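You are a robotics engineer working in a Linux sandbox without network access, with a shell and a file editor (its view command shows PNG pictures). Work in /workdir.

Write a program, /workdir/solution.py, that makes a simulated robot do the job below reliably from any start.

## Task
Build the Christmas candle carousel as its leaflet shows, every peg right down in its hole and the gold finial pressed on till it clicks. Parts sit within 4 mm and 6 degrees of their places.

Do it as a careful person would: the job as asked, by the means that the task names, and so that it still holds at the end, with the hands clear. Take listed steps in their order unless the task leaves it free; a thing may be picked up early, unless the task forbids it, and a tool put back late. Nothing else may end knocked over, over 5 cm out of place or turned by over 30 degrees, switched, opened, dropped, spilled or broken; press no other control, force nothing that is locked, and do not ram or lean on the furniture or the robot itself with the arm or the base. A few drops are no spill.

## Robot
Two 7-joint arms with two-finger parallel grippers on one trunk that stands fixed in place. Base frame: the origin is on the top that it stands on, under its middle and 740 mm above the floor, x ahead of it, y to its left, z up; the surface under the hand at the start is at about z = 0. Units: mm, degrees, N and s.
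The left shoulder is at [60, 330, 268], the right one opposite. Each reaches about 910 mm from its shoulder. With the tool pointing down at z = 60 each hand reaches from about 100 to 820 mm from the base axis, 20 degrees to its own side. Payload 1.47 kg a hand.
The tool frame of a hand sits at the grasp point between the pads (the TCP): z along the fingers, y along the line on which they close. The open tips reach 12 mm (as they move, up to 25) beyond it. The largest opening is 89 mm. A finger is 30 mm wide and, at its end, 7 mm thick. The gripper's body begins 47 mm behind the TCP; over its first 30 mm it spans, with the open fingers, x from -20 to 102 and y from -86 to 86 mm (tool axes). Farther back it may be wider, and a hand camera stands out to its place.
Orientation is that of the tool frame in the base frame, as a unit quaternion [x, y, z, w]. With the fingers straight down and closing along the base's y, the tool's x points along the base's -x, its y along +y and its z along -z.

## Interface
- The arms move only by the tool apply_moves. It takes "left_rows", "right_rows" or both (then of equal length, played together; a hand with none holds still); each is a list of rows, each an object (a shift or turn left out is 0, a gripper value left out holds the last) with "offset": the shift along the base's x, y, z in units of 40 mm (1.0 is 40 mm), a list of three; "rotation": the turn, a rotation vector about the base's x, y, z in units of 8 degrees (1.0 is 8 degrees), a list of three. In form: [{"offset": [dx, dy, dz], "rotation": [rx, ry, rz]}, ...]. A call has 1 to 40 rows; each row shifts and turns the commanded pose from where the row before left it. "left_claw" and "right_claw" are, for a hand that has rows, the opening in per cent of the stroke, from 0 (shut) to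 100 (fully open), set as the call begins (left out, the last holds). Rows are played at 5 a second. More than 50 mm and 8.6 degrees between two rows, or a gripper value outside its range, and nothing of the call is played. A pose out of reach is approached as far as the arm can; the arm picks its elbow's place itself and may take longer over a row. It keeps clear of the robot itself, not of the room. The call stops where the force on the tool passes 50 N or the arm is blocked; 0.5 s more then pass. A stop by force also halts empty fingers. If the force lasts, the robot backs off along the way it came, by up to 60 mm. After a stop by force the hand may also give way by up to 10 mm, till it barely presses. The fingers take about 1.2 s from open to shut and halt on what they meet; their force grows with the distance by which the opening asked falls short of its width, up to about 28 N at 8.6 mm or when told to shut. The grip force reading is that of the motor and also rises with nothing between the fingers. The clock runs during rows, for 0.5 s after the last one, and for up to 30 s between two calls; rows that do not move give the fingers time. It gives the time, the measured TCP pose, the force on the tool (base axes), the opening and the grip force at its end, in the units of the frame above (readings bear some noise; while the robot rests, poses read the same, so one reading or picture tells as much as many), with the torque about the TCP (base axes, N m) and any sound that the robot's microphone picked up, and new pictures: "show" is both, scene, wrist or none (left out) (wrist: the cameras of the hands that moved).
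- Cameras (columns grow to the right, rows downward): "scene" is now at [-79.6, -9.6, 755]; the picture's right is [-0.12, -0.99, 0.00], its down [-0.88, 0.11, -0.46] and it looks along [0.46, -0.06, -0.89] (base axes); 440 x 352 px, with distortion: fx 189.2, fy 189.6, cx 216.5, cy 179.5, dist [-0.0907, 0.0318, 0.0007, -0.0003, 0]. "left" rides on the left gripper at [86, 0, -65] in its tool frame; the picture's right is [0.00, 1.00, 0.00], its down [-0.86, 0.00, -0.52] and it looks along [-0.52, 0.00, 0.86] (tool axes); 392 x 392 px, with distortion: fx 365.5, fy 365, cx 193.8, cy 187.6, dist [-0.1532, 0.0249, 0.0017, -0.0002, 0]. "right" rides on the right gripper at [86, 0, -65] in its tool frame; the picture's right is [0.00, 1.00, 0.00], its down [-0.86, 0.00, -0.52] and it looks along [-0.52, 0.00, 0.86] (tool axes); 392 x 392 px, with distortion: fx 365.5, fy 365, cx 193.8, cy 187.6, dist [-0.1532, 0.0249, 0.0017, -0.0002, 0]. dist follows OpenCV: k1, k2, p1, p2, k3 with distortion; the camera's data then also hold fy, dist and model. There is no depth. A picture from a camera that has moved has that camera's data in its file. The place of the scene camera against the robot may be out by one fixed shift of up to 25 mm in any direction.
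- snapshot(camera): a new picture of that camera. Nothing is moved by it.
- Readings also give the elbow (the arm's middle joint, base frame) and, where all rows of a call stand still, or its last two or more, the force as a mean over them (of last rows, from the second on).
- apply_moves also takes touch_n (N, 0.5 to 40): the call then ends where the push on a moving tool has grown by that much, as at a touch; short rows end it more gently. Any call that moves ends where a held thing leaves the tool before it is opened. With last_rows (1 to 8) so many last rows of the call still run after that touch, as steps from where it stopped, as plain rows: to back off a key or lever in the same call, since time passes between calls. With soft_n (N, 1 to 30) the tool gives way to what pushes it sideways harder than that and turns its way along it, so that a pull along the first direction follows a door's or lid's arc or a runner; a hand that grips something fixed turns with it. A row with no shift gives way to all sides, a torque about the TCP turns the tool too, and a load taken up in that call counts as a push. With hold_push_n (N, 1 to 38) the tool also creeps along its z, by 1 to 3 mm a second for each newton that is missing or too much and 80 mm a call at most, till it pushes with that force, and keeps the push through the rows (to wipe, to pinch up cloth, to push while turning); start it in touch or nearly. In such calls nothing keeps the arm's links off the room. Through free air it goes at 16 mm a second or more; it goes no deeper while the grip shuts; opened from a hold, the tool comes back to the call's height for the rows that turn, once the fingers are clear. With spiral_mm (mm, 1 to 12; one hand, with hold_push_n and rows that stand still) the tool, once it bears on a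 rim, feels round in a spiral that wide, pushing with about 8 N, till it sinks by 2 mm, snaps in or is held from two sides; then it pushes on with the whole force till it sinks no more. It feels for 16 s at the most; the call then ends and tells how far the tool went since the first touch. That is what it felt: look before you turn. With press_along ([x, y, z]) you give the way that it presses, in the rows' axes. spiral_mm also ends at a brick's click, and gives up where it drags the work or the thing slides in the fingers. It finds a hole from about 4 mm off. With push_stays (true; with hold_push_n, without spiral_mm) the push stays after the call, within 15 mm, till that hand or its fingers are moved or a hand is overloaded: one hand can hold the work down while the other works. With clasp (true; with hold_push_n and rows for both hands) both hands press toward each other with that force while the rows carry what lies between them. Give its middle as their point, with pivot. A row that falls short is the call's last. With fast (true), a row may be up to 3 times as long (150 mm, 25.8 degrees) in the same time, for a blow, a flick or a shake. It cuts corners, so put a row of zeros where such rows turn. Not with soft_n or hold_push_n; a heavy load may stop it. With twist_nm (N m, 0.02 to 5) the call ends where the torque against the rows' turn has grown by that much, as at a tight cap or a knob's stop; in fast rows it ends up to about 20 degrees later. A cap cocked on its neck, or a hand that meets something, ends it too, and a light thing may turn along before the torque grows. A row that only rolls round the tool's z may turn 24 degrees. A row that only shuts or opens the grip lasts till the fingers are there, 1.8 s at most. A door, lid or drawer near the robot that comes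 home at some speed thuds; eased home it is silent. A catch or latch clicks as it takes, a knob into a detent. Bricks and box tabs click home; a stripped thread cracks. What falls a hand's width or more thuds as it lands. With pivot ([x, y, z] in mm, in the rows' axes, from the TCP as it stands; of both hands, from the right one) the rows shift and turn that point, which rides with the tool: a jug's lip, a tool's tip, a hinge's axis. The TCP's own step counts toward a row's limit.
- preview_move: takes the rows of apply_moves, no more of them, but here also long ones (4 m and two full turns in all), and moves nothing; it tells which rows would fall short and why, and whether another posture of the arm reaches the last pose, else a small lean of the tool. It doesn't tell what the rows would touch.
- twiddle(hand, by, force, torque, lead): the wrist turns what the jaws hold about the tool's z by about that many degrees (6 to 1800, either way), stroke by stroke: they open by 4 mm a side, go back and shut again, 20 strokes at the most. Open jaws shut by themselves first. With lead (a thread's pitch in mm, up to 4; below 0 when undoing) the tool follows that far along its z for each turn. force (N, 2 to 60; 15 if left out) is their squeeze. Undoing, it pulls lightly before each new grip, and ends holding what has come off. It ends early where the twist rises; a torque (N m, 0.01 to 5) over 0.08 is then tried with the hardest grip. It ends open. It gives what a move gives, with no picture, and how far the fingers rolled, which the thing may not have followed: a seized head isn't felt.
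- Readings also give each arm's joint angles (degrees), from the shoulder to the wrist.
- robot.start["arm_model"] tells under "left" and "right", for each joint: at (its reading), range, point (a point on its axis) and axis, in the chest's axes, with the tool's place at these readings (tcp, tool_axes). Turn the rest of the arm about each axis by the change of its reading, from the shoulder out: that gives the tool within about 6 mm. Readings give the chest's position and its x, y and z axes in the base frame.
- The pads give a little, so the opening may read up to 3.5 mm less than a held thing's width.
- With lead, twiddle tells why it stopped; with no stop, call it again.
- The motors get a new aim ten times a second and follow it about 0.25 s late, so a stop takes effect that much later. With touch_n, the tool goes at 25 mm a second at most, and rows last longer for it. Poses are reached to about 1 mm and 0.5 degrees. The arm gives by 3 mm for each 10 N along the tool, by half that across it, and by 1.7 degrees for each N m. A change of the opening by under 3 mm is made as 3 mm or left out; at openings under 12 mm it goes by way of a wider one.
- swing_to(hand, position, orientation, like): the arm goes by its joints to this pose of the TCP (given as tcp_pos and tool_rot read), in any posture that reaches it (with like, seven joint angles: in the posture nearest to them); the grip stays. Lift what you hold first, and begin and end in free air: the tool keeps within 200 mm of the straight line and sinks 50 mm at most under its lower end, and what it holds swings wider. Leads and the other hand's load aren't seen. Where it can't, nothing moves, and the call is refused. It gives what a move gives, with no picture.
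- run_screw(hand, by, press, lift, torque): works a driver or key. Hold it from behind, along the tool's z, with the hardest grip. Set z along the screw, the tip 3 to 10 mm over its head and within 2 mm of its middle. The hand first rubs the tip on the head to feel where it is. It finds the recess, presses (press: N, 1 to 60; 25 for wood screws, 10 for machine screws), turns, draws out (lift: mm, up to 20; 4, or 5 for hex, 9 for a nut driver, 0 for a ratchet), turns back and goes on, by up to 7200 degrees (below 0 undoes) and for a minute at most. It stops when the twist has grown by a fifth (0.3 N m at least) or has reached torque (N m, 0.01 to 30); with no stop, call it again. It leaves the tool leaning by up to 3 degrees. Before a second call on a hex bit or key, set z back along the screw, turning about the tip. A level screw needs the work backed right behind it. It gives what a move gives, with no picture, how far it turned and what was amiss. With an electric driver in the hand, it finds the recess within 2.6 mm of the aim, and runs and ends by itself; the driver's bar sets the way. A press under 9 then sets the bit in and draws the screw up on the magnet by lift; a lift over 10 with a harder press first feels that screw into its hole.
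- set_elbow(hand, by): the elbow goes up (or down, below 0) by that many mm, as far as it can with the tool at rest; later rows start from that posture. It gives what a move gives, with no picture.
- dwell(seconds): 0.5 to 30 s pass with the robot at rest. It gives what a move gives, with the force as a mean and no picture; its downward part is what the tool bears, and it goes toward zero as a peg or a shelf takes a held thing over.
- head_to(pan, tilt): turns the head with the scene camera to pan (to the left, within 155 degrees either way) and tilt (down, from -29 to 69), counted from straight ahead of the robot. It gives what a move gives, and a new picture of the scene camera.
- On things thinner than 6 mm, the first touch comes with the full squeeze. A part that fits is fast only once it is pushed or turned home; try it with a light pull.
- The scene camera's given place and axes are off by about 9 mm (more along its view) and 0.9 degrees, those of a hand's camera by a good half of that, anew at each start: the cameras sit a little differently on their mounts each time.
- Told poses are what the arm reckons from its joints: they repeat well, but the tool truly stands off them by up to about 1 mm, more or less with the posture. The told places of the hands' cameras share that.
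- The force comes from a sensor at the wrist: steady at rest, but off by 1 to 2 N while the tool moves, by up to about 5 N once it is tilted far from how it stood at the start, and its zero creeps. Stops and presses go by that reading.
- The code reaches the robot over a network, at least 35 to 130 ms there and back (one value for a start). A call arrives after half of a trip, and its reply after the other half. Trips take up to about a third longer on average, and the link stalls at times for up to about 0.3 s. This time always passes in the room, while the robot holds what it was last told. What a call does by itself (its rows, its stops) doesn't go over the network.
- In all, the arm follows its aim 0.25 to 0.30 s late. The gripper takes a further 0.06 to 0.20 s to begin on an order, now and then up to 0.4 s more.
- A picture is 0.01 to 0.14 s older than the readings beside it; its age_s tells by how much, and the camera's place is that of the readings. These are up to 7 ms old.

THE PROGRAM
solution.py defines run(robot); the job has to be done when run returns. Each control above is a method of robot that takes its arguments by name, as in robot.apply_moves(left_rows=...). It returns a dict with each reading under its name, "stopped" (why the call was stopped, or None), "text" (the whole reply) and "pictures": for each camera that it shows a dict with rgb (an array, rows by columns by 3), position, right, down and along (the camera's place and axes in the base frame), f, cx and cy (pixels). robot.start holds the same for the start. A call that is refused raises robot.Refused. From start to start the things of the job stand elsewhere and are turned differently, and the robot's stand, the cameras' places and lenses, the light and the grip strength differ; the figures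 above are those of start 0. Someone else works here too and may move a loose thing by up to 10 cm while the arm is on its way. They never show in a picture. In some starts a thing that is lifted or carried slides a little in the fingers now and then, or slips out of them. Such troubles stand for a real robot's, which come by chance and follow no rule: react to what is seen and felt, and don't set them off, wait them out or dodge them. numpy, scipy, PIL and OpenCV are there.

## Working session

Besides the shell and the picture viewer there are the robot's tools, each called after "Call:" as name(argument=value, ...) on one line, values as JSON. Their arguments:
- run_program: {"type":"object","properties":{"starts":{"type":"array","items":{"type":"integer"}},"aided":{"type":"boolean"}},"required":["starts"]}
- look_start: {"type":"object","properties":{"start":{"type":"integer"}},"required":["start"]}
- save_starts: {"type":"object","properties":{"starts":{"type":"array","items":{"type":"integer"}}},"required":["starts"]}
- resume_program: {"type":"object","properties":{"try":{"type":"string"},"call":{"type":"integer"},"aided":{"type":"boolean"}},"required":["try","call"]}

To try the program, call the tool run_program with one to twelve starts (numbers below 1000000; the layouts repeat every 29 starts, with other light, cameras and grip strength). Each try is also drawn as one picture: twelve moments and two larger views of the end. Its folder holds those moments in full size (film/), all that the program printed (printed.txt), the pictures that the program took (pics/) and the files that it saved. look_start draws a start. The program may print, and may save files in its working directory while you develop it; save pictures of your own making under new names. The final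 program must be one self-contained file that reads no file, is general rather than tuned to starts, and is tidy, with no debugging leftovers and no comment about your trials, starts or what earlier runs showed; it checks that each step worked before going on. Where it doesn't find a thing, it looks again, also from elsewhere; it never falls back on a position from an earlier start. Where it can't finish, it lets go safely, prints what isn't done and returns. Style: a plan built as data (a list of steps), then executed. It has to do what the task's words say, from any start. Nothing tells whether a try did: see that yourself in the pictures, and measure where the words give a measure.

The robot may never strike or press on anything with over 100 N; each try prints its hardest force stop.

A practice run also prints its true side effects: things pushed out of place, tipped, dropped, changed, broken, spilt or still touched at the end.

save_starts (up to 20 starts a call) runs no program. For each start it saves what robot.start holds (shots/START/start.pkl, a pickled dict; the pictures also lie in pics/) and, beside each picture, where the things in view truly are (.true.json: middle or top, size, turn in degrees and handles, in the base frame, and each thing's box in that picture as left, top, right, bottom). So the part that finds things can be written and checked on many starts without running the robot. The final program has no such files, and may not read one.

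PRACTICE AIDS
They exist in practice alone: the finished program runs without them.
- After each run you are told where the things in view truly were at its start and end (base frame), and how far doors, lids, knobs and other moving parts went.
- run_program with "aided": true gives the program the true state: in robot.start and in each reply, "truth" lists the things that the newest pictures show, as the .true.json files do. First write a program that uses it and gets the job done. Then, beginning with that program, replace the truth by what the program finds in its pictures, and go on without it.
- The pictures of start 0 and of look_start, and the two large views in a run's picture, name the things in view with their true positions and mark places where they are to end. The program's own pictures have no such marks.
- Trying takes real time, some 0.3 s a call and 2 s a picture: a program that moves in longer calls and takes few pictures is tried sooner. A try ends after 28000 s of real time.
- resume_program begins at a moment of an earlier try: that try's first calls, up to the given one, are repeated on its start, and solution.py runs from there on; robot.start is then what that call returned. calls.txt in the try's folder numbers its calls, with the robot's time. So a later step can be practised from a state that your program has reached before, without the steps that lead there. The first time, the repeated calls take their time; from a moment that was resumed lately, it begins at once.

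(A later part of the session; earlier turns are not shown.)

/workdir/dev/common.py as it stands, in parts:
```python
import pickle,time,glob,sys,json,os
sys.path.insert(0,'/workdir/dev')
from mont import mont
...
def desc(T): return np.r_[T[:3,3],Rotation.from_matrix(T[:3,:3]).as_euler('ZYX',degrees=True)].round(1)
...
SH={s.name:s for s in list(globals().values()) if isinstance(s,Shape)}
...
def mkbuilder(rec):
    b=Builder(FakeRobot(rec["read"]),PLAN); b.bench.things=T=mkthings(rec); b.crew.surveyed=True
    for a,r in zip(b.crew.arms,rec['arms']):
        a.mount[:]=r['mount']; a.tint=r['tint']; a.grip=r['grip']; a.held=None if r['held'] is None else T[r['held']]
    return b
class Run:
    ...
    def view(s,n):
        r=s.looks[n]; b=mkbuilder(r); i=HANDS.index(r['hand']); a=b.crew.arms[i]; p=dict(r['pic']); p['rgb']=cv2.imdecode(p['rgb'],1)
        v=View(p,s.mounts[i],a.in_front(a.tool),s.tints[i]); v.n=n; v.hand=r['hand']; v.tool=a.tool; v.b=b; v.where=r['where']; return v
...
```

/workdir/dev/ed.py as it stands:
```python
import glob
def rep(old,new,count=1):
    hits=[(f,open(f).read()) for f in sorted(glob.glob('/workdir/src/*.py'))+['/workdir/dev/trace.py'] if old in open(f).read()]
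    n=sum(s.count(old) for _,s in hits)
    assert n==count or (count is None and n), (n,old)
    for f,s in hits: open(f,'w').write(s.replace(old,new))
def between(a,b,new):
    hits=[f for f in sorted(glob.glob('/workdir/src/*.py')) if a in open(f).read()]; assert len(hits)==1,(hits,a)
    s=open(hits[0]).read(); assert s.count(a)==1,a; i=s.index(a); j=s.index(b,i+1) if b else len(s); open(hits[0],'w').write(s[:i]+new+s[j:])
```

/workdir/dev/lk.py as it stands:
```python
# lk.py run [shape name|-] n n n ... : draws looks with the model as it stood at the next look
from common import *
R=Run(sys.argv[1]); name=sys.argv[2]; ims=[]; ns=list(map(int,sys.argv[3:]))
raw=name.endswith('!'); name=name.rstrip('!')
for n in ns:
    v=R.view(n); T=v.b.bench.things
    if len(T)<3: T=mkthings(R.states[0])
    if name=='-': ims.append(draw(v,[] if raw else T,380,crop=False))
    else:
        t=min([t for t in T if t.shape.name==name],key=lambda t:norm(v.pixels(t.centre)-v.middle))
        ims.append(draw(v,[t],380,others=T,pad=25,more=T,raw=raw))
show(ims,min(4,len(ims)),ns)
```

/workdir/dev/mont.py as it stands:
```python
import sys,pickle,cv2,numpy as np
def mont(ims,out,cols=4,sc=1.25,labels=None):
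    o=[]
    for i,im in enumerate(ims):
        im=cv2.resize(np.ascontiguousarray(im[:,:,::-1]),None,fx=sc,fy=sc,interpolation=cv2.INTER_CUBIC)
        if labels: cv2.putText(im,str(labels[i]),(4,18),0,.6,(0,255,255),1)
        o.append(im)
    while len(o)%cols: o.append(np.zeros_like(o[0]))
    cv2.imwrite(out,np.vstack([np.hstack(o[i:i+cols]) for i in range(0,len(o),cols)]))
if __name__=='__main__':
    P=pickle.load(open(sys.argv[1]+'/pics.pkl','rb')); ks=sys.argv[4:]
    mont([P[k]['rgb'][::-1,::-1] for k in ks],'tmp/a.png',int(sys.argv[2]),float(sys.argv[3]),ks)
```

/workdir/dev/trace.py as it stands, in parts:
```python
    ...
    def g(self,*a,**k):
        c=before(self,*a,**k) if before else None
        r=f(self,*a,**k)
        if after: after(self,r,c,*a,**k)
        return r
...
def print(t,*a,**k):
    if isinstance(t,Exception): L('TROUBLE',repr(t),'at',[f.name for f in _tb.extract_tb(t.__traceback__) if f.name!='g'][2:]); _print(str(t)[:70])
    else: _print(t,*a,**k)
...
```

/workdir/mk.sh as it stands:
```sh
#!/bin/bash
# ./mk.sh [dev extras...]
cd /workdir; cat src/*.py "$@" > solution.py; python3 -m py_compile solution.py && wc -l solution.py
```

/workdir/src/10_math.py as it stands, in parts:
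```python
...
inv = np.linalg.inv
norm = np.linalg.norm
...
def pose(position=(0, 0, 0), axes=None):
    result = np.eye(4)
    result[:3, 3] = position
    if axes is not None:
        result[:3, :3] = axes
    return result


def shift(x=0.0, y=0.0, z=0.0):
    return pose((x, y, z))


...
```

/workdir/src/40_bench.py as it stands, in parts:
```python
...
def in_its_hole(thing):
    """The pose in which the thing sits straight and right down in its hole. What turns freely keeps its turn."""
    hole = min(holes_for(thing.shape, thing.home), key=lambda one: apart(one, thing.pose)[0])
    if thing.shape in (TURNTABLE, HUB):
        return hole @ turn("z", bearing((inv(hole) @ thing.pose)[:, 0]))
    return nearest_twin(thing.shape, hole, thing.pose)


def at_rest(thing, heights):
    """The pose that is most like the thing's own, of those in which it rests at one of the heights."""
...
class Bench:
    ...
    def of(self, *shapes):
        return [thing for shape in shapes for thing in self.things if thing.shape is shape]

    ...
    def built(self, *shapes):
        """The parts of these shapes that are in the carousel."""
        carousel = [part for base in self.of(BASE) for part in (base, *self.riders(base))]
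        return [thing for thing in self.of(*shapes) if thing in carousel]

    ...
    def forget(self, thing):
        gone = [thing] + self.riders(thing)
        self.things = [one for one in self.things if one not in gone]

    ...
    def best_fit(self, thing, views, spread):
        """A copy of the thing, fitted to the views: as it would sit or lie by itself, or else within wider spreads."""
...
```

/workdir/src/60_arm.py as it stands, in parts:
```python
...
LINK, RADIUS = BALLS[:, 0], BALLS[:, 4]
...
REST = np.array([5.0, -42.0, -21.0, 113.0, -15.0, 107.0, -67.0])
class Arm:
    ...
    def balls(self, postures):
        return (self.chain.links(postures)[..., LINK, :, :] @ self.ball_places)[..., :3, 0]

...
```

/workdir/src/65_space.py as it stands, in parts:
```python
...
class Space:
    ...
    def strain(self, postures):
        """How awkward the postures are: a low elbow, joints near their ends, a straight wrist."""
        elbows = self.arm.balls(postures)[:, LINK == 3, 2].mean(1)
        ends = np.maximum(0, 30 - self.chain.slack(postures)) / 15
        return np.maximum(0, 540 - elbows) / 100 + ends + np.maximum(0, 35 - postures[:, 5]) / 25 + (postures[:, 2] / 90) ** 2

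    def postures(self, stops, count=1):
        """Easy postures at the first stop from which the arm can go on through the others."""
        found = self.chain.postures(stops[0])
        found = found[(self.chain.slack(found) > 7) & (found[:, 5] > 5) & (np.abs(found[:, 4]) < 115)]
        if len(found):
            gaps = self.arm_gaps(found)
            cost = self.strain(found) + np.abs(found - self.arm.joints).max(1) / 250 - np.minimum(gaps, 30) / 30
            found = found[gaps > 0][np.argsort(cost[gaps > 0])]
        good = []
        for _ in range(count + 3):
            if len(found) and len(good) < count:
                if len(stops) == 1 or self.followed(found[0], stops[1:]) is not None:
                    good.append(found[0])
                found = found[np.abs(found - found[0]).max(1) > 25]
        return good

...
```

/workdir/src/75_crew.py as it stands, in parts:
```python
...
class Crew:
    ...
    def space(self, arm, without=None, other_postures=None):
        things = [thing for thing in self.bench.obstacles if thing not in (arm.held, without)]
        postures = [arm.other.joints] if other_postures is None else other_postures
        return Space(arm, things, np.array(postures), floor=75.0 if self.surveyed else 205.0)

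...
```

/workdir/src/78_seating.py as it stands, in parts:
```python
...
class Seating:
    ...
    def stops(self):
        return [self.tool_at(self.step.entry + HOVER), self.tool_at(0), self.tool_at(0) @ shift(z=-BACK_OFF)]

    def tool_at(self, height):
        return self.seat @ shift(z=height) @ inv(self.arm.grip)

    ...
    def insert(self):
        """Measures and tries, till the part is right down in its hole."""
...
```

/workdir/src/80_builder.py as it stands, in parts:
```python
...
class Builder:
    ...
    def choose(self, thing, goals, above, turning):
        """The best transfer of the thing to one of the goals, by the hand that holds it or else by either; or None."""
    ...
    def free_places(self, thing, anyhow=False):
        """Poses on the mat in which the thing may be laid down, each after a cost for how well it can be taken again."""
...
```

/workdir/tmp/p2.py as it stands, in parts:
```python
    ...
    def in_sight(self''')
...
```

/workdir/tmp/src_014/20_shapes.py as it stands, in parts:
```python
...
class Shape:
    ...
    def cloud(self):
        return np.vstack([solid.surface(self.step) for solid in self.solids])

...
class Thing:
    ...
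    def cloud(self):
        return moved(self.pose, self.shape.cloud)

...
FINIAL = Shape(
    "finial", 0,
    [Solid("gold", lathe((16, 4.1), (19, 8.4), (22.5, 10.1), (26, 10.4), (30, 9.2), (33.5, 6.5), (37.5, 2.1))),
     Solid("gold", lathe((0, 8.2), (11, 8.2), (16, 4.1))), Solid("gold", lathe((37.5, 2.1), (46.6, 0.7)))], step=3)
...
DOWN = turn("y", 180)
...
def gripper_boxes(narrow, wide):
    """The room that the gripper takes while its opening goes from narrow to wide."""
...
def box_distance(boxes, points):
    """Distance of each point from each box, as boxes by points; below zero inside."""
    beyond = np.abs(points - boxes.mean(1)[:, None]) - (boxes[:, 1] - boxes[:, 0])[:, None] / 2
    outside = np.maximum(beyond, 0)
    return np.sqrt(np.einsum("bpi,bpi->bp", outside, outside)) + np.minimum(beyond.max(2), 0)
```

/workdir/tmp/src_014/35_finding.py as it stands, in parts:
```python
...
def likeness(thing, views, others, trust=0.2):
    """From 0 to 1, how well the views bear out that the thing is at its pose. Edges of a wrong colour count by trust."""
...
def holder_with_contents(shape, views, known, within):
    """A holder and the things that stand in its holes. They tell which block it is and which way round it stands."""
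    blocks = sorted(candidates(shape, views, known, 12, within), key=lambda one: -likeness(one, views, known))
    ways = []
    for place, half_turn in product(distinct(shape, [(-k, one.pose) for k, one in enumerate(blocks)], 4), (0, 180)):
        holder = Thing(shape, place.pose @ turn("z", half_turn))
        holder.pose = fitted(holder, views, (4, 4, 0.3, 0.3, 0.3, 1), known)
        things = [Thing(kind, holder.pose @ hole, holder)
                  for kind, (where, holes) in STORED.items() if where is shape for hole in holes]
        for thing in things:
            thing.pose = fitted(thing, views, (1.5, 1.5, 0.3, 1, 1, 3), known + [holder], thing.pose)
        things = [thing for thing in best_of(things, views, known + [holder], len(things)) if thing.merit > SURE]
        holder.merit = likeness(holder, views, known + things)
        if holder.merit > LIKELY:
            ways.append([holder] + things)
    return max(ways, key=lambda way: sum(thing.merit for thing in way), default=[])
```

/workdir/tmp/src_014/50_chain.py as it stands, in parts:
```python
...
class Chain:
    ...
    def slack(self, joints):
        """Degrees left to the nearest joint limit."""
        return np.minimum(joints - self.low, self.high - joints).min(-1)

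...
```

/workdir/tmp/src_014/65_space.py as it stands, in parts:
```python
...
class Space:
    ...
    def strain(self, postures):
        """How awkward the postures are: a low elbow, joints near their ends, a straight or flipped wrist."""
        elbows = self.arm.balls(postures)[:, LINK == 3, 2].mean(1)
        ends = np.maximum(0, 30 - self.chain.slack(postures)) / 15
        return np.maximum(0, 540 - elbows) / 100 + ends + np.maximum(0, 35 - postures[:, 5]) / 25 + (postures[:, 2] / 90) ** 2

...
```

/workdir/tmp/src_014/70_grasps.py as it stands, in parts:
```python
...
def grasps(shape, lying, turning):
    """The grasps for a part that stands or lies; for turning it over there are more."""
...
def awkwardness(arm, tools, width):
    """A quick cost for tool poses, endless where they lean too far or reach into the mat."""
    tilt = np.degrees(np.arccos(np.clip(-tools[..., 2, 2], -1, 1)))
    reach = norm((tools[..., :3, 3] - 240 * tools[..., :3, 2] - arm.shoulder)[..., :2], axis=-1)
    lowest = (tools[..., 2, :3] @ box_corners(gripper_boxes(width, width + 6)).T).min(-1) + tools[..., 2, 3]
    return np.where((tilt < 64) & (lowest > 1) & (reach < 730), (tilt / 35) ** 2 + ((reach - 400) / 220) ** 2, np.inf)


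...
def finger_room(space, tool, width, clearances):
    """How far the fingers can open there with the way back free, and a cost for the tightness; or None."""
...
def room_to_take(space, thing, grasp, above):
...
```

```bash
cd /workdir && cat > tmp/p3.py <<'EOF'
import sys; sys.path.insert(0,'/workdir/dev')
from ed import *
rep('''        holder.merit = likeness(holder, views, known + things)
''','''        if things:
            holder.pose = shift(*np.median([(one.pose - in_its_hole(one))[:2, 3] for one in things], axis=0)) @ holder.pose
        holder.merit = likeness(holder, views, known + things)
''')
EOF
python3 tmp/p3.py; cd dev; cat > t10.py <<'EOF'
from common import *
b=mkbuilder(Run('014_start4').states[-1]); t,=b.bench.of(FINIAL); print(desc(t.pose),t.cloud[:,2].min(),t.centre)
for a in b.crew.arms:
    if a.held: b.bench.forget(a.held); a.held=None
t.pose=at_rest(t,[0]); print(desc(t.pose),t.pose[:3,2])
print([(o.shape.name,round(norm(o.cloud-t.centre,axis=1).min())) for o in b.bench.obstacles if norm(o.cloud-t.centre,axis=1).min()<200])
for a in b.crew.arms:
    sp=b.crew.space(a,t,[REST]); G=grasps(FINIAL,True,True)
    G=[g for g in G if np.isfinite(awkwardness(a,t.pose@g.frame,g.width))]
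    G2=[g for g in G if finger_room(sp,t.pose@g.frame,g.width,(2.5,5,9))]
    print(a.hand,len(G),len(G2),sum(room_to_take(sp,t,g,45) is not None for g in G2))
tr=b.choose(t,b.free_places(t),45,True); print(tr and tr.cost)
EOF
python3 t10.py
```

```text
[260.5 489.6 400.6 148.1  33.6  10.3] 395.87060410739394 [251.91 499.84 419.66]
[251.9 499.8   0.  148.1   0.    0. ] [0. 0. 1.]
[('vane rack', 95), ('vane', 102), ('vane', 109), ('vane', 53), ('vane', 171), ('column', 187)]
left 336 258 172
right 78 56 3
2.239897739736954
```

```bash
cd /workdir/dev; sed -i 's/states\[-1\]/states[0]/' t10.py; python3 t10.py; grep "choose finial" ../runs/014_start4/log.txt | head -2 | cut -c1-330
```

```text
[103.2 523.1   7.8   3.4  81.5  62.7] -0.7139317436475752 [114.97 503.1    9.39]
[103.2 523.1   8.1  -1.9  81.1  57.3] [ 0.51 -0.86  0.08]
[('turntable', 138), ('hub', 150), ('finial', 8), ('vane', 133), ('column', 112)]
left 12 7 0
right 8 3 0
None
[490 889s] choose finial [103.2 522.    6.8 -13.4  79.5  44.5] direct 1.7 s -> ('left', 'cost', 15.3, 'grasp', [-21.7, 5.8, 32.3, 165.0, 35.0, 180.0], 'take', [-67.5, 46.9, -11.0], 'leave', [346.7, 206.2, 246.2, -123.9, -34.7, -0.3], 'goal', [-109.1, 0.4, -0.2], 9, 5, 0)
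[504 912s] choose finial [101.7 522.9  46.4 -13.3  79.3  44.8] direct 0.8 s -> ('left', 'cost', 4.9, 'grasp', [-21.7, 5.8, 32.3, 165.0, 35.0, 180.0], 'take', [-67.4, 46.8, -10.8], 'leave', [346.7, 206.2, 246.2, -123.9, -34.7, -0.3], 'goal', [-109.1, 0.4, -0.2], 0, 5, 0)
```

```bash
cd /workdir/dev; cat >> t10.py <<'EOF'
a=b.crew.arms[0]; sp=b.crew.space(a,t,[REST])
def parts(sp,postures):
    self=sp; balls, tools = self.arm.balls(postures), inv(self.chain.tool_at(postures))
    outer, wrist, trunk = LINK >= 2, LINK >= 5, LINK <= 1
    things = np.minimum(self.tree.query(balls[:, outer], distance_upper_bound=140)[0], balls[:, outer, 2] - 30)
    own = norm(balls[:, wrist, None] - balls[:, None, trunk], axis=-1) - RADIUS[wrist, None] - RADIUS[trunk]
    around = balls[:, LINK <= 2]
    local = np.einsum("nij,nkj->nki", tools[:, :3, :3], around) + tools[:, None, :3, 3]
    hand = box_distance(gripper_boxes(0, 60), local.reshape(-1, 3)).min(0).reshape(around.shape[:2])
    return np.c_[(things - RADIUS[outer]).min(1),own.min((1,2)),(hand-RADIUS[LINK<=2]).min(1)]
for g in grasps(FINIAL,True,True):
    T=t.pose@g.frame
    if np.isfinite(awkwardness(a,T,g.width)):
        out=[]
        for S in (T@shift(z=-65),T,shift(z=45)@T):
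            P=a.chain.postures(S); P=P[a.chain.slack(P)>7]
            if len(P): q=parts(sp,P); i=(q-(15,28,32)).min(1).argmax(); out.append((q[i].round().tolist(),P[i].round()[3:6].tolist()))
            else: out.append(None)
        print(desc(T@DOWN)[3:],bool(finger_room(sp,T,g.width,(2.5,5,9))),*out)
EOF
python3 t10.py | tail -12 | sed 's/\.0//g'
```

```text
[-54.5  29.9   8.6] False ([1, -8, 12], [174, 153, -35]) ([1, -48, 65], [174, 154, -11]) ([7, -19, 37], [174, 152, -26])
[-64.5  29.9  -8.6] True ([55, 55, 55], [162, 144, -44]) ([54, 55, 70], [168, 122, -34]) ([54, 47, 47], [166, 136, -41])
[-52.6  39.8   9.7] False ([8, 13, 14], [173, 137, -46]) ([7, -21, 52], [174, 135, -18]) ([8, -36, 31], [172, 153, -27])
[-66.4  39.8  -9.7] True ([51, 61, 55], [162, 136, -51]) ([46, 62, 65], [167, 119, -40]) ([47, 49, 55], [167, 128, -47])
[-50.   49.6  11.6] False ([18, 40, 35], [167, 128, -58]) ([16, 32, 58], [168, 131, -28]) ([11, 21, 28], [174, 122, -49])
[-69.   49.6 -11.6] True ([52, 79, 64], [159, 134, -56]) ([40, 47, 58], [156, -168, -26]) ([42, 55, 56], [166, 123, -55])
[113.6 -39.8   9.7] True ([51, 61, 55], [162, 136, -51]) ([47, 43, 51], [164, 133, -30]) ([47, 49, 55], [167, 128, -47])
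[127.4 -39.8  -9.7] False ([8, 3, 14], [173, 136, -47]) ([8, -24, 54], [170, 152, -15]) ([8, -36, 31], [172, 153, -27])
[115.5 -29.9   8.6] True ([55, 55, 55], [162, 144, -44]) ([54, 55, 70], [168, 122, -34]) ([54, 47, 47], [166, 136, -41])
[125.5 -29.9  -8.6] False ([1, -8, 12], [174, 153, -35]) ([1, -48, 65], [174, 154, -11]) ([7, -19, 37], [174, 152, -26])
[120.5   4.8   7.5] True ([152, 67, 54], [156, 118, -85]) ([87, 92, 91], [149, 167, -32]) ([132, 61, 48], [159, 113, -88])
[120.5   4.8  -7.5] True ([71, 65, 43], [157, -167, -38]) ([70, 57, 79], [159, -157, -24]) ([71, 65, 62], [158, -166, -33])
```

```bash
cd /workdir && cat > tmp/p3.py <<'EOF'
import sys; sys.path.insert(0,'/workdir/dev')
from ed import *
rep('''        """Easy postures at the first stop from which the arm can go on through the others."""
        found = self.chain.postures(stops[0])
        found = found[(self.chain.slack(found) > 7) & (found[:, 5] > 5) & (np.abs(found[:, 4]) < 115)]
''','''        """Easy postures at the first stop from which the arm can go on through the others.

        For a single stop, as for a look, the wrist isn't flipped.
        """
        found = self.chain.postures(stops[0])
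        flipped = (found[:, 5] < 10) | (np.abs(found[:, 4]) > 110)
        found = found[(self.chain.slack(found) > 7) & (~flipped | (len(stops) > 1))]
''')
rep('''joints near their ends, a straight wrist."""''','''joints near their ends, a straight or flipped wrist."""''')
EOF
python3 tmp/p3.py; cd dev;  python3 t10.py | head -6; cd ..; ./mk.sh dev/trace.py
```

```text
[103.2 523.1   7.8   3.4  81.5  62.7] -0.7139317436475752 [114.97 503.1    9.39]
[103.2 523.1   8.1  -1.9  81.1  57.3] [ 0.51 -0.86  0.08]
[('turntable', 138), ('hub', 150), ('finial', 8), ('vane', 133), ('column', 112)]
left 12 7 5
right 8 3 0
14.46195638184964
2360 solution.py
```

Call:
run_program(starts=[2,4,5,6,7,8])

```text
start 2: the program ran to its end; ended at 1679 s after 1635 calls; force stops 0; side effects: none; picture: runs/016_start2/film.png
truly, at the start (base frame, mm): carousel base middle [313.0, 123.0, 21.0], turned -83.0 degrees; round turntable middle [211.0, 322.0, 17.0], turned -74.0 degrees; toadstool middle [106.0, 227.0, 25.0], turned -88.0 degrees; fir tree middle [442.0, -168.0, 32.0], turned 80.0 degrees; fir tree middle [132.0, 32.0, 32.0], turned 139.0 degrees; turned pillar middle [124.0, -83.0, 79.0], turned -86.0 degrees; turned pillar middle [194.0, -78.0, 79.0], turned -86.0 degrees; turned pillar middle [263.0, -74.0, 79.0], turned -86.0 degrees; candle middle [257.0, -126.0, 46.0], turned -86.0 degrees; candle middle [307.0, -123.0, 46.0], turned -86.0 degrees; candle middle [357.0, -120.0, 46.0], turned -86.0 degrees; three-cornered crown middle [235.0, -281.0, 13.0], turned 94.0 degrees; long spindle middle [333.0, -69.0, 95.0], turned -86.0 degrees; fan vane middle [342.0, 637.0, 8.0], turned -30.0 degrees; fan vane middle [375.0, 492.0, 28.0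], turned 6.0 degrees; fan vane middle [386.0, 385.0, 28.0], turned 6.0 degrees
truly, at the end (base frame, mm): carousel base middle [313.0, 123.0, 21.0], turned -85.0 degrees; round turntable middle [313.0, 122.0, 47.0], turned -83.0 degrees; fir tree middle [276.0, 117.0, 64.0], turned 136.0 degrees; turned pillar middle [180.0, 207.0, 19.0], turned -104.0 degrees; turned pillar middle [410.0, 202.0, 26.0], turned -179.0 degrees; turned pillar middle [313.0, -9.0, 33.0], turned -172.0 degrees; candle middle [362.0, 52.0, 51.0], turned -96.0 degrees; candle middle [227.0, 115.0, 51.0], turned -101.0 degrees; three-cornered crown middle [312.0, 162.0, 96.0], turned 38.0 degrees; long spindle middle [333.0, -69.0, 95.0], turned -86.0 degrees; fan hub middle [75.0, 442.0, 12.0], turned 110.0 degrees; fan vane middle [342.0, 637.0, 8.0], turned -30.0 degrees; fan vane middle [375.0, 492.0, 28.0], turned 6.0 degrees; fan vane middle [269.0, 505.0, 8.0], turned 80.0 degrees; fan vane middle [386.0, 385.0, 28.0], turned 6.0 degrees; fan vane middle [392.0, 331.0, 28.0], turned 6.0 degrees
the crown doesn't seem to sit right
no fir tree is to be seen
no fir tree is to be seen
no fir tree is to be seen
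no fir tree is to be seen
no fir tree is to be seen
no fir tree is to be seen
no fir tree is to be seen
no fir tree is to be seen
no fir tree is to be seen
no fir tree is to be seen
no fir tree is to be seen
no fir tree is to be seen
no fir tree is to be seen
no fir tree is to be seen
no fir tree is to be seen
not done: 1 x fir tree, 1 x toadstool, 3 x pillar, 1 x crown, 1 x spindle, 1 x hub, 1 x finial, 6 x vane

start 4: the program ran to its end; ended at 1487 s after 1429 calls; force stops 0; side effects: none; picture: runs/016_start4/film.png
truly, at the start (base frame, mm): carousel base middle [335.0, 187.0, 21.0], turned -94.0 degrees; round turntable middle [266.0, 384.0, 17.0], turned -83.0 degrees; toadstool middle [167.0, -45.0, 25.0], turned -18.0 degrees; fir tree middle [184.0, 143.0, 32.0], turned 96.0 degrees; fir tree middle [157.0, 28.0, 32.0], turned -161.0 degrees; turned pillar middle [257.0, -29.0, 79.0], turned -80.0 degrees; turned pillar middle [326.0, -17.0, 79.0], turned -80.0 degrees; turned pillar middle [394.0, -4.0, 79.0], turned -80.0 degrees; candle middle [394.0, -57.0, 46.0], turned -80.0 degrees; candle middle [443.0, -49.0, 46.0], turned -80.0 degrees; candle middle [492.0, -40.0, 46.0], turned -80.0 degrees; three-cornered crown middle [370.0, -250.0, 13.0], turned -140.0 degrees; long spindle middle [463.0, 8.0, 95.0], turned -80.0 degrees; fan hub middle [293.0, 492.0, 12.0], turned 175.0 degrees; fan vane middle [255.0, 587.0, 8.0], turned 134.0 degrees; fan vane middle [506.0, 667.0, 8.0], turned -32.0 degrees
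truly, at the end (base frame, mm): carousel base middle [335.0, 187.0, 21.0], turned -94.0 degrees; round turntable middle [335.0, 186.0, 47.0], turned -97.0 degrees; fir tree middle [299.0, 191.0, 64.0], turned 114.0 degrees; fir tree middle [350.0, 152.0, 64.0], turned -173.0 degrees; turned pillar middle [413.0, 181.0, 84.0], turned -92.0 degrees; turned pillar middle [291.0, 122.0, 84.0], turned -80.0 degrees; turned pillar middle [301.0, 257.0, 84.0], turned -81.0 degrees; candle middle [249.0, 193.0, 51.0], turned -65.0 degrees; candle middle [373.0, 109.0, 51.0], turned -67.0 degrees; three-cornered crown middle [355.0, 185.0, 154.0], turned -94.0 degrees; long spindle middle [336.0, 187.0, 135.0], turned -75.0 degrees; fan hub middle [337.0, 187.0, 202.0], turned 149.0 degrees; fan vane middle [339.0, 255.0, 214.0], turned 89.0 degrees; fan vane middle [278.0, 154.0, 215.0], turned -151.0 degrees; fan vane middle [397.0, 219.0, 214.0], turned 29.0 degrees; fan vane middle [336.0, 119.0, 214.0], turned -91.0 degrees
the vane has shifted
the carousel is built

start 5: the program ran to its end; ended at 1440 s after 1325 calls; force stops 0; side effects: none; picture: runs/016_start5/film.png
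truly, at the start (base frame, mm): carousel base middle [343.0, 195.0, 21.0], turned -89.0 degrees; round turntable middle [270.0, 397.0, 17.0], turned -80.0 degrees; toadstool middle [185.0, -31.0, 25.0], turned -84.0 degrees; fir tree middle [503.0, 134.0, 32.0], turned -153.0 degrees; fir tree middle [293.0, -88.0, 12.0], turned 1.0 degrees; turned pillar middle [252.0, 24.0, 79.0], turned -87.0 degrees; turned pillar middle [322.0, 28.0, 79.0], turned -87.0 degrees; turned pillar middle [392.0, 31.0, 79.0], turned -87.0 degrees; candle middle [384.0, -22.0, 46.0], turned -87.0 degrees; candle middle [434.0, -19.0, 46.0], turned -87.0 degrees; candle middle [484.0, -17.0, 46.0], turned -87.0 degrees; three-cornered crown middle [313.0, -233.0, 13.0], turned 126.0 degrees; long spindle middle [461.0, 34.0, 95.0], turned -87.0 degrees; fan hub middle [150.0, 249.0, 12.0], turned 148.0 degrees; fan vane middle [472.0, 666.0, 8.0], turned -8.0 degrees; fan vane middle [417.0, 551.0, 28.0], turned 0.0 degrees
truly, at the end (base frame, mm): carousel base middle [343.0, 195.0, 21.0], turned -89.0 degrees; round turntable middle [344.0, 195.0, 47.0], turned -88.0 degrees; toadstool middle [307.0, 194.0, 57.0], turned -81.0 degrees; fir tree middle [363.0, 164.0, 64.0], turned 164.0 degrees; fir tree middle [361.0, 228.0, 64.0], turned -29.0 degrees; turned pillar middle [422.0, 196.0, 84.0], turned -89.0 degrees; turned pillar middle [305.0, 127.0, 84.0], turned -89.0 degrees; turned pillar middle [304.0, 262.0, 84.0], turned -89.0 degrees; candle middle [258.0, 194.0, 51.0], turned -74.0 degrees; candle middle [388.0, 121.0, 51.0], turned -58.0 degrees; three-cornered crown middle [333.0, 211.0, 154.0], turned 31.0 degrees; long spindle middle [343.0, 195.0, 135.0],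 turned -83.0 degrees; fan hub middle [343.0, 196.0, 202.0], turned 157.0 degrees; fan vane middle [280.0, 222.0, 214.0], turned 157.0 degrees; fan vane middle [397.0, 237.0, 214.0], turned 37.0 degrees; fan vane middle [406.0, 170.0, 215.0], turned -23.0 degrees
the carousel is built

start 6: the program ran to its end; ended at 2070 s after 2001 calls; force stops 0; side effects: none; picture: runs/016_start6/film.png
truly, at the start (base frame, mm): carousel base middle [316.0, -138.0, 21.0], turned -87.0 degrees; round turntable middle [275.0, 50.0, 17.0], turned -86.0 degrees; toadstool middle [154.0, -39.0, 25.0], turned 107.0 degrees; fir tree middle [157.0, -282.0, 32.0], turned -25.0 degrees; fir tree middle [560.0, -257.0, 32.0], turned -114.0 degrees; turned pillar middle [247.0, -288.0, 79.0], turned -90.0 degrees; turned pillar middle [317.0, -288.0, 79.0], turned -90.0 degrees; turned pillar middle [387.0, -289.0, 79.0], turned -90.0 degrees; candle middle [377.0, -341.0, 46.0], turned -90.0 degrees; candle middle [427.0, -341.0, 46.0], turned -90.0 degrees; candle middle [477.0, -341.0, 46.0], turned -90.0 degrees; three-cornered crown middle [356.0, -526.0, 13.0], turned 58.0 degrees; long spindle middle [457.0, -289.0, 95.0], turned -90.0 degrees; fan hub middle [267.0, 222.0, 12.0], turned 55.0 degrees; fan vane middle [384.0, 372.0, 13.0], turned -66.0 degrees; fan vane middle [417.0, 251.0, 28.0], turned 0.0 degrees
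truly, at the end (base frame, mm): carousel base middle [316.0, -138.0, 21.0], turned -87.0 degrees; round turntable middle [317.0, -138.0, 47.0], turned -88.0 degrees; toadstool middle [280.0, -140.0, 57.0], turned 115.0 degrees; turned pillar middle [273.0, -73.0, 84.0], turned -88.0 degrees; turned pillar middle [281.0, -208.0, 84.0], turned -89.0 degrees; candle middle [355.0, -61.0, 51.0], turned -56.0 degrees; candle middle [230.0, -143.0, 51.0], turned -26.0 degrees; three-cornered crown middle [306.0, -121.0, 154.0], turned 33.0 degrees; fan hub middle [316.0, -138.0, 202.0], turned 40.0 degrees; fan vane middle [264.0, -182.0, 213.0], turned -140.0 degrees; fan vane middle [368.0, -95.0, 216.0], turned 40.0 degrees; fan vane middle [252.0, -115.0, 214.0], turned 160.0 degrees; fan vane middle [466.0, 150.0, 8.0], turned -86.0 degrees; fan vane middle [328.0, -205.0, 214.0], turned -80.0 degrees; fan vane middle [477.0, -142.0, 8.0], turned -103.0 degrees; finial middle [317.0, -138.0, 236.0], turned 169.0 degrees
the left arm fell short by 19 mm and 0 degrees
the left arm fell short by 15 mm and 0 degrees
no hand can take the vane anywhere
no hand can take the vane anywhere
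no hand can take the vane anywhere
no hand can take the vane anywhere
no hand can take the vane anywhere
no hand can take the vane anywhere
no hand can take the vane anywhere
no hand can take the vane anywhere
no hand can take the vane anywhere
no hand can take the vane anywhere
no hand can take the vane anywhere
no hand can take the vane anywhere
no hand can take the vane anywhere
no hand can take the vane anywhere
no hand can take the vane anywhere
no hand can take the vane anywhere
not done: 2 x vane

start 7: the program ran to its end; ended at 1717 s after 1507 calls; force stops 1, the hardest at 50 N; side effects: none; picture: runs/016_start7/film.png
truly, at the start (base frame, mm): carousel base middle [274.0, -172.0, 21.0], turned 84.0 degrees; round turntable middle [29.0, -118.0, 17.0], turned 92.0 degrees; toadstool middle [256.0, -461.0, 25.0], turned -172.0 degrees; fir tree middle [435.0, -182.0, 32.0], turned -149.0 degrees; fir tree middle [385.0, -419.0, 32.0], turned 178.0 degrees; turned pillar middle [206.0, -335.0, 79.0], turned -87.0 degrees; turned pillar middle [276.0, -332.0, 79.0], turned -87.0 degrees; turned pillar middle [346.0, -328.0, 79.0], turned -87.0 degrees; candle middle [339.0, -381.0, 46.0], turned -87.0 degrees; candle middle [388.0, -378.0, 46.0], turned -87.0 degrees; candle middle [438.0, -376.0, 46.0], turned -87.0 degrees; three-cornered crown middle [243.0, -620.0, 13.0], turned -123.0 degrees; long spindle middle [416.0, -325.0, 95.0], turned -87.0 degrees; fan hub middle [198.0, 279.0, 12.0], turned 123.0 degrees; fan vane middle [372.0, 291.0, 13.0], turned -19.0 degrees; fan vane middle [366.0, 198.0, 28.0], turned 1.0 degrees
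truly, at the end (base frame, mm): carousel base middle [275.0, -173.0, 21.0], turned 84.0 degrees; round turntable middle [275.0, -173.0, 47.0], turned 86.0 degrees; toadstool middle [255.0, -203.0, 57.0], turned -131.0 degrees; fir tree middle [259.0, -140.0, 64.0], turned -147.0 degrees; turned pillar middle [321.0, -110.0, 84.0], turned -82.0 degrees; turned pillar middle [306.0, -244.0, 84.0], turned -81.0 degrees; turned pillar middle [198.0, -164.0, 84.0], turned -82.0 degrees; candle middle [241.0, -95.0, 51.0], turned -20.0 degrees; candle middle [224.0, -242.0, 51.0], turned 50.0 degrees; three-cornered crown middle [283.0, -191.0, 154.0], turned -157.0 degrees; long spindle middle [275.0, -172.0, 135.0], turned -86.0 degrees; fan hub middle [276.0, -172.0, 202.0], turned 140.0 degrees; fan vane middle [264.0, -239.0, 215.0], turned -100.0 degrees; fan vane middle [288.0, -105.0, 214.0], turned 80.0 degrees; fan vane middle [340.0, -148.0, 214.0], turned 20.0 degrees; fan vane middle [328.0, -215.0, 214.0], turned -40.0 degrees
the right arm stopped in row 1 (right hand): the force on the tool pas
the carousel is built

start 8: the program ran to its end; ended at 2574 s after 2209 calls; force stops 0; side effects: none; picture: runs/016_start8/film.png
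truly, at the start (base frame, mm): carousel base middle [326.0, -85.0, 21.0], turned -93.0 degrees; round turntable middle [246.0, 112.0, 17.0], turned 137.0 degrees; toadstool middle [500.0, -140.0, 25.0], turned 81.0 degrees; fir tree middle [485.0, -72.0, 32.0], turned -104.0 degrees; fir tree middle [140.0, -214.0, 32.0], turned 40.0 degrees; turned pillar middle [280.0, -244.0, 79.0], turned -87.0 degrees; turned pillar middle [350.0, -241.0, 79.0], turned -87.0 degrees; turned pillar middle [420.0, -237.0, 79.0], turned -87.0 degrees; candle middle [413.0, -290.0, 46.0], turned -87.0 degrees; candle middle [462.0, -287.0, 46.0], turned -87.0 degrees; candle middle [512.0, -285.0, 46.0], turned -87.0 degrees; three-cornered crown middle [285.0, -488.0, 13.0], turned -122.0 degrees; long spindle middle [490.0, -234.0, 95.0], turned -87.0 degrees; fan hub middle [196.0, 416.0, 12.0], turned 154.0 degrees; fan vane middle [472.0, 412.0, 8.0], turned -98.0 degrees; fan vane middle [80.0, 171.0, 8.0], turned -179.0 degrees
truly, at the end (base frame, mm): carousel base middle [325.0, -85.0, 21.0], turned -93.0 degrees; round turntable middle [325.0, -86.0, 47.0], turned 145.0 degrees; toadstool middle [288.0, -82.0, 57.0], turned 83.0 degrees; turned pillar middle [284.0, -155.0, 84.0], turned -85.0 degrees; turned pillar middle [287.0, -20.0, 84.0], turned -92.0 degrees; candle middle [239.0, -81.0, 51.0], turned -92.0 degrees; three-cornered crown middle [343.0, -90.0, 155.0], turned -89.0 degrees; fan hub middle [341.0, 56.0, 84.0], turned -101.0 degrees; fan vane middle [204.0, 234.0, 8.0], turned 172.0 degrees; fan vane middle [280.0, 23.0, 80.0], turned -142.0 degrees; fan vane middle [383.0, 109.0, 98.0], turned 42.0 degrees; fan vane middle [344.0, 118.0, 52.0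], turned 75.0 degrees; fan vane middle [287.0, 76.0, 44.0], turned 166.0 degrees; fan vane middle [326.0, 15.0, 137.0], turned -97.0 degrees; finial middle [258.0, 161.0, 10.0], turned 177.0 degrees
the right arm fell short by 11 mm and 0 degrees
the finial slipped out of the right hand
the hub isn't where it was
no hub is to be seen
the fingers didn't get round the finial
the fingers didn't get round the finial
the fingers didn't get round the finial
the fingers didn't get round the finial
the fingers didn't get round the finial
the fingers didn't get round the finial
not done: 1 x hub, 1 x finial, 6 x vane
```

```bash
cd /workdir
n=$(grep -n "advance crown" runs/016_start2/log.txt | head -1 | cut -d: -f1); tail -n +$n runs/016_start2/log.txt | grep -v "refit\|travel\|look " | sed -n '8,42p' | cut -c1-170
```

```text
[437 773s]    . take/glide l [ 253.  -280.    58.6] F [ 0.3 -0.1 -1.4] w 29.9  
[438 774s]    . take/glide l [ 253.6 -279.6   86.8] F [ 0.5 -0.1 -1.5] w 29.9  
[439 775s]    . approach/open/set_opening r [ 264.3 -482.4  440.2] F [-0.2  0.   0.4] w 88.7 {'right_claw': 100.0} 
[444 786s]   measure crown [95] True 0.75 dgrip [ 0.7 -0.3 -0.3  0.2  0.4  0.6]
[445 789s]    . insert/glide l [312.9 120.9 204.7] F [ 0.8  0.1 -1.3] w 29.9 {'touch_n': 4} 
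[445 789s]     at [-0.3 -0.5 26.4 -0.1  0.1  0. ]  {'touch_n': 4}
[450 800s]   measure crown [96, 97] True 0.74 dgrip [ 0.2  0.6  0.8  0.3 -0.2 -0.1]
[451 801s]    . insert/glide l [310.6 121.1 198.2] F [ 0.3  0.  -1. ] w 29.9  
[451 801s]     at [-0.2 -0.2 19.3  0.1 -0.2  0.2]  {}
[452 802s]    . insert/push_in/settle l [310.8 121.3 196.1] F [ 0.4 -0.3 -1.1] w 29.9  
[453 803s]    . insert/push_in/settle l [310.5 122.1 195.8] F [ 0.3 -0.2 -1.1] w 29.9  
[454 804s]    . insert/push_in/settle l [310.8 121.1 196.1] F [ 0.5  0.  -1. ] w 29.9  
[454 804s]     at [-0.1 -0.2 17.2  0.1 -0.   0.2]  {}
[455 807s]    . insert/push_in/glide l [310.4 121.3 185.4] F [ 0.3 -0.2 -1.1] w 29.9 {'touch_n': 2.5} 
[455 807s]     at [-0.5  0.   6.5  0.1 -0.  -0.3]  {'touch_n': 2.5}
[456 809s]    . insert/push_in/glide l [311.4 121.5 176.1] F [ 0.3 -0.3 -1.1] w 29.9 {'touch_n': 3} 
[456 809s]     at [ 0.7 -0.1 -2.8 -0.3 -0.2  0.3]  {'touch_n': 3}
[457 810s]    . release/let_go/set_opening l [311.4 121.5 176.1] F [ 0.4 -0.2 -0.5] w 40.0 {'left_claw': 44.831460674157306} 
[458 813s]    . release/glide l [310.6 122.4 241.7] F [ 0.2 -0.2 -0.6] w 40.0  
[460 814s] TROUBLE Trouble("the crown doesn't seem to sit right") at ['advance', 'add_part', 'seat', 'release']
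[463 822s]    . recover/audit/look_at_carousel/open/set_opening l [310.5 122.3 241.4] F [ 0.2 -0.3 -0.3] w 88.7 {'left_claw': 100.0} 
[470 836s]   forget pillar [389.  127.   13.5  34.5   0.1   0.1]
[470 836s]   forget pillar [278.5  50.3  12.9  34.5  -0.2  -0. ]
[470 836s]   forget pillar [267.8 185.8  11.8  34.5  -0.6   0.1]
[470 836s]   forget toadstool [328.7 154.2  32.4  33.   -0.7  -0.6]
[470 836s]   forget fir tree [332.5  89.8  32.4  33.    0.1  -0.1]
[470 836s]   forget crown [311.7 121.  141.   34.5  -0.    0. ]
[470 836s]   forget pillar [389.  127.   13.5  34.5   0.1   0.1]
[477 855s]   MISSING crown 1
[477 855s]   MISSING toadstool 1
[477 855s]   MISSING fir tree 1
[477 855s]   found pillar 0.8 [246.5 193.   34.3 -45.7  76.2 146.4]
[477 855s]   found pillar 0.58 [318.7 -60.7  30.1 167.8  81.8  68.4]
[477 855s]   found pillar 0.54 [ 363.7  138.7   28.4 -164.4   79.8  143.4]
[477 855s]   forget toadstool [328.7 154.2  32.4  33.   -0.7  -0.6]
```

```bash
cd /workdir/dev && python3 lk.py 016_start2 '-!' 96 97 98 99
```

```text
(no output)
```

View /workdir/tmp/a.png

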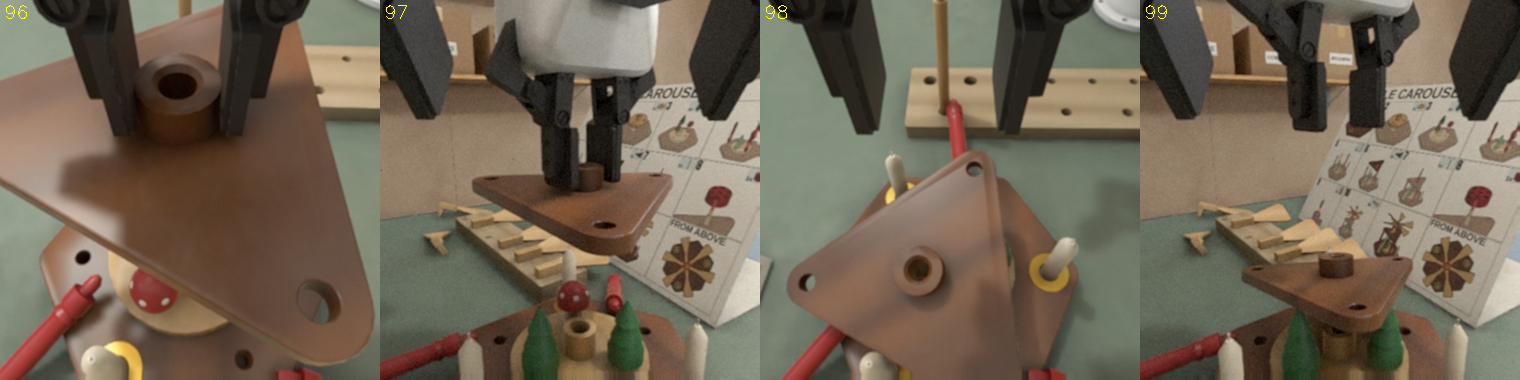

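```bash
cd /workdir/dev && python3 lk.py 016_start2 '-!' 90 92 93 95; grep -n "" ../runs/016_start2/log.txt | awk -F'[][ ]' '$2>=421 && $2<=450' | grep -v "settle\| at " | cut -d: -f2- | cut -c1-150 | grep -v "look l\|look r"
```

```text
[421 740s]    . insert/push_in/glide r [228.5 114.1  80. ] F [-0.1 -0.4  0.2] w 13.9 {'touch_n': 3} STOP row 7 (right hand): the force on the tool cha
[422 741s]    . release/let_go/set_opening r [228.5 114.1  79.9] F [-0.2 -0.1  0.1] w 23.5 {'right_claw': 26.853932584269664} 
[423 744s]    . release/glide r [240.9 102.  142.4] F [-0.1  0.  -0.2] w 23.5  
[424 745s]   look 92 right release/look
[425 746s]   look 93 left release/look
[425 746s]     refit base [92, 93] 0.59 d [-0.1 -0.  -0.1  0.   0.   0.2] -> [311.3 121.5   0.2  34.4   0.1   0. ]
[425 746s]     refit candle [92, 93] 0.85 d [-0.3  0.2  0.1 -0.1  0.   0. ] -> [225.3 115.1  11.6  34.4   0.1   0. ]
[425 746s] SEATED candle [-0.2, 0.4, 0.1, -0.0, 0.1, 0.0] 0.85
[425 746s] === advance crown real 992 cpu 135
[425 746s] choose crown [ 253.5 -280.    -0.9   94.4    0.1    0.6] direct 4.8 s -> ('left', 'cost', 2.3, 'grasp', [0.0, 0.0, 37.3, 60.0, 0.0, 180.0],
[426 753s]    . take/park/travel/glide r [196.5  -2.9 332. ] F [-0.1  0.2  0.2] w 23.5  
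[427 755s]    . take/park/travel/swing r [ 263.8 -483.5  440.4] F [-0.2  0.1  0.1] w 23.5  
[428 756s]    . take/open/set_opening l [336.5  52.3 172.6] F [ 0.6  0.2 -0.5] w 47.6 {'left_claw': 53.93258426966292} 
[429 759s]    . take/go/travel/glide l [336.8  52.  393.4] F [ 0.8  0.  -0.6] w 47.6  
[430 762s]    . take/go/travel/swing l [ 284.  -150.9  203.6] F [ 0.4 -0.2 -0.7] w 47.6  
[431 764s]    . take/go/travel/swing l [ 255.4 -279.9  101.6] F [ 0.1  0.1 -0.5] w 47.6  
[432 765s]   look 94 left take/last_look
[432 765s]     refit stand [94] False d [ 0.  0.  0. -0.  0.  0.] -> [ 229.  -102.3    0.     3.6   -0.     0. ]
[432 765s]     refit crown [94] 0.84 d [-0.1 -0.   1.2  0.2 -0.4 -0.2] -> [ 253.4 -280.     0.3   94.2   -0.1    0.1]
[433 766s]    . take/glide l [ 253.5 -279.9   92.6] F [ 0.4  0.2 -0.8] w 47.6  
[434 768s]    . take/glide l [ 253.3 -280.5   48.4] F [ 0.3  0.  -0.5] w 47.6 {'touch_n': 4} 
[435 770s]    . take/glide l [ 253.4 -280.1   38. ] F [ 0.4 -0.1 -0.5] w 47.6 {'touch_n': 3} 
[436 771s]    . take/set_opening l [ 253.3 -280.1   38.1] F [ 0.3  0.2 -0.5] w 29.9 {'left_claw': 0.0} 
[437 773s]    . take/glide l [ 253.  -280.    58.6] F [ 0.3 -0.1 -1.4] w 29.9  
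[438 774s]    . take/glide l [ 253.6 -279.6   86.8] F [ 0.5 -0.1 -1.5] w 29.9  
[439 775s]    . approach/open/set_opening r [ 264.3 -482.4  440.2] F [-0.2  0.   0.4] w 88.7 {'right_claw': 100.0} 
[440 778s]    . approach/go/travel/glide l [ 253.5 -278.8  176.9] F [ 0.6  0.4 -1.8] w 29.9  
[441 781s]    . approach/go/travel/swing l [335.7 -79.7 269.8] F [ 0.4 -0.2 -1.3] w 29.9  
[442 784s]    . approach/go/travel/swing l [312.1 122.2 268.2] F [ 0.4 -0.2 -1.3] w 29.9  
[443 786s]    . approach/go/travel/glide l [311.7 121.1 228. ] F [ 0.4  0.1 -1.4] w 29.9  
[444 786s]   look 95 left approach/look
[444 786s]     refit base [95] 0.66 d [ 1.1  0.2 -0.   0.   0.   0.9] -> [312.5 121.7   0.2  35.3   0.1   0.1]
[444 786s]     refit pillar [95] False d [ 0.  0.  0.  0. -0.  0.] -> [389.6 128.7  13.7  35.3   0.2   0.1]
[444 786s]     refit pillar [95] False d [ 0.  0.  0. -0. -0. -0.] -> [280.3  50.4  13.4  35.3  -0.    0. ]
[444 786s]     refit pillar [95] False d [ 0.  0.  0. -0. -0.  0.] -> [267.6 185.7  12.2  35.3  -0.5   0.2]
[444 786s]   measure crown [95] True 0.75 dgrip [ 0.7 -0.3 -0.3  0.2  0.4  0.6]
[445 789s]    . insert/glide l [312.9 120.9 204.7] F [ 0.8  0.1 -1.3] w 29.9 {'touch_n': 4} 
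[446 790s]   look 96 left insert/post_onlooker
[447 796s]    . insert/post_onlooker/close_view/view_from/travel/swing r [ 361.7 -278.   399.2] F [-0.1 -0.2  0.5] w 88.7  
[448 797s]    . insert/post_onlooker/close_view/view_from/travel/swing r [212.8 -38.7 376. ] F [-0.4 -0.1  0.8] w 88.7  
[449 799s]    . insert/post_onlooker/close_view/view_from/travel/glide r [249.8  28.7 247.6] F [-0.4 -0.6  0.8] w 88.7  
[450 800s]   look 97 right insert/post_onlooker/close_view/view_from
[450 800s]     refit base [96, 97] 0.63 d [-1.   0.4 -0.2 -0.  -0.1 -0.9] -> [311.4 122.1  -0.1  34.5  -0.   -0. ]
[450 800s]     refit pillar [96, 97] False d [0. 0. 0. 0. 0. 0.] -> [388.7 127.9  13.7  34.5   0.1   0.1]
[450 800s]     refit pillar [96, 97] False d [ 0.  0.  0.  0.  0. -0.] -> [278.2  51.3  13.1  34.5  -0.1  -0.1]
[450 800s]     refit pillar [96, 97] False d [ 0.  0.  0.  0.  0. -0.] -> [267.6 186.8  11.9  34.5  -0.6   0.1]
[450 800s]   measure crown [96, 97] True 0.74 dgrip [ 0.2  0.6  0.8  0.3 -0.2 -0.1]
```

View /workdir/tmp/a.png

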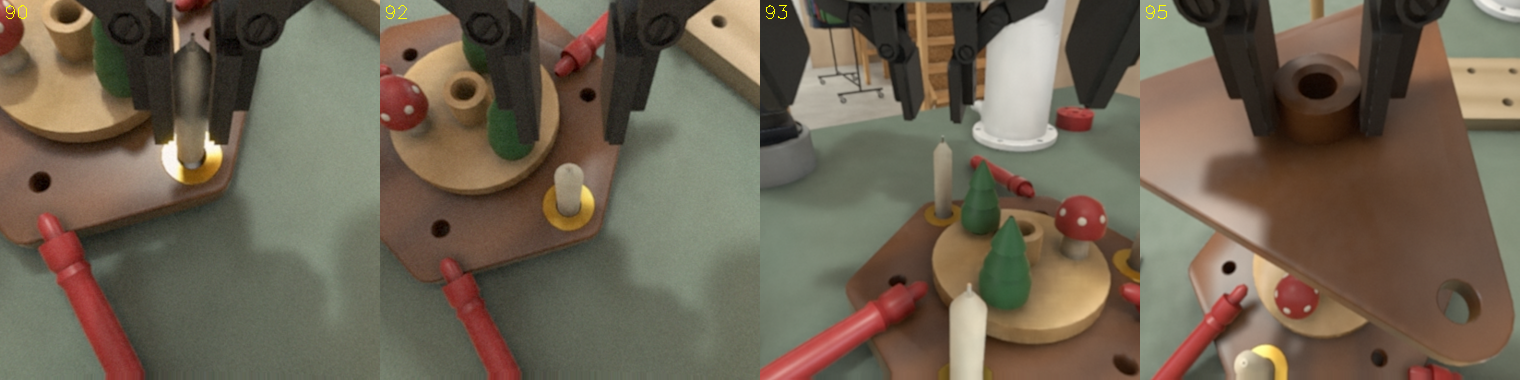

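```bash
cd /workdir/dev && cat > pres.py <<'EOF'
# pres.py RUN shape n0 n1 : likeness of built parts of a shape in each look
from common import *
R=Run(sys.argv[1]); S=SH[sys.argv[2]]
for n in range(int(sys.argv[3]),int(sys.argv[4])):
    v=R.view(n); B=v.b.bench
    print(n,R.looks[n]['call'],v.hand[0],v.where[-22:],[round(float(B.best_fit(t,[v],(1,1,.3,1,1,1)).merit),2) if B.in_sight(t,[v]) else None for t in B.built(S)])
EOF
python3 pres.py 016_start2 pillar 62 90
```

```text
62 276 l insert/post_onlooker [None, None, None]
63 279 r r/close_view/view_from [0.8, 0.78, None]
64 286 l insert/look [None, None, None]
65 287 r insert/look [0.81, 0.78, None]
66 296 l insert/look [None, None, None]
67 297 r insert/look [0.81, 0.78, None]
68 305 l insert/look [None, None, None]
69 306 r insert/look [0.81, 0.78, None]
70 313 l insert/post_onlooker [None, None, None]
71 315 r r/close_view/view_from [0.81, 0.79, 0.76]
72 324 l release/look [0.12, 0.08, None]
73 325 r release/look [0.19, 0.21, 0.15]
74 332 l take/last_look [None, None, None]
75 342 l approach/look [0.09, None, 0.07]
76 345 l insert/post_onlooker [0.11, None, 0.07]
77 348 r r/close_view/view_from [0.29, None, None]
78 355 l release/look [0.19, None, 0.09]
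79 356 r release/look [0.26, None, None]
80 365 r take/last_look [None, None, None]
81 376 r approach/look [None, None, 0.23]
82 378 r insert/post_onlooker [None, None, None]
83 382 l r/close_view/view_from [0.21, 0.13, 0.23]
84 389 r insert/look [None, None, None]
85 390 l insert/look [0.22, 0.15, 0.22]
86 395 r insert/look [None, None, None]
87 396 l insert/look [0.2, 0.14, 0.23]
88 402 r insert/look [None, None, None]
89 403 l insert/look [0.22, 0.13, 0.23]
```

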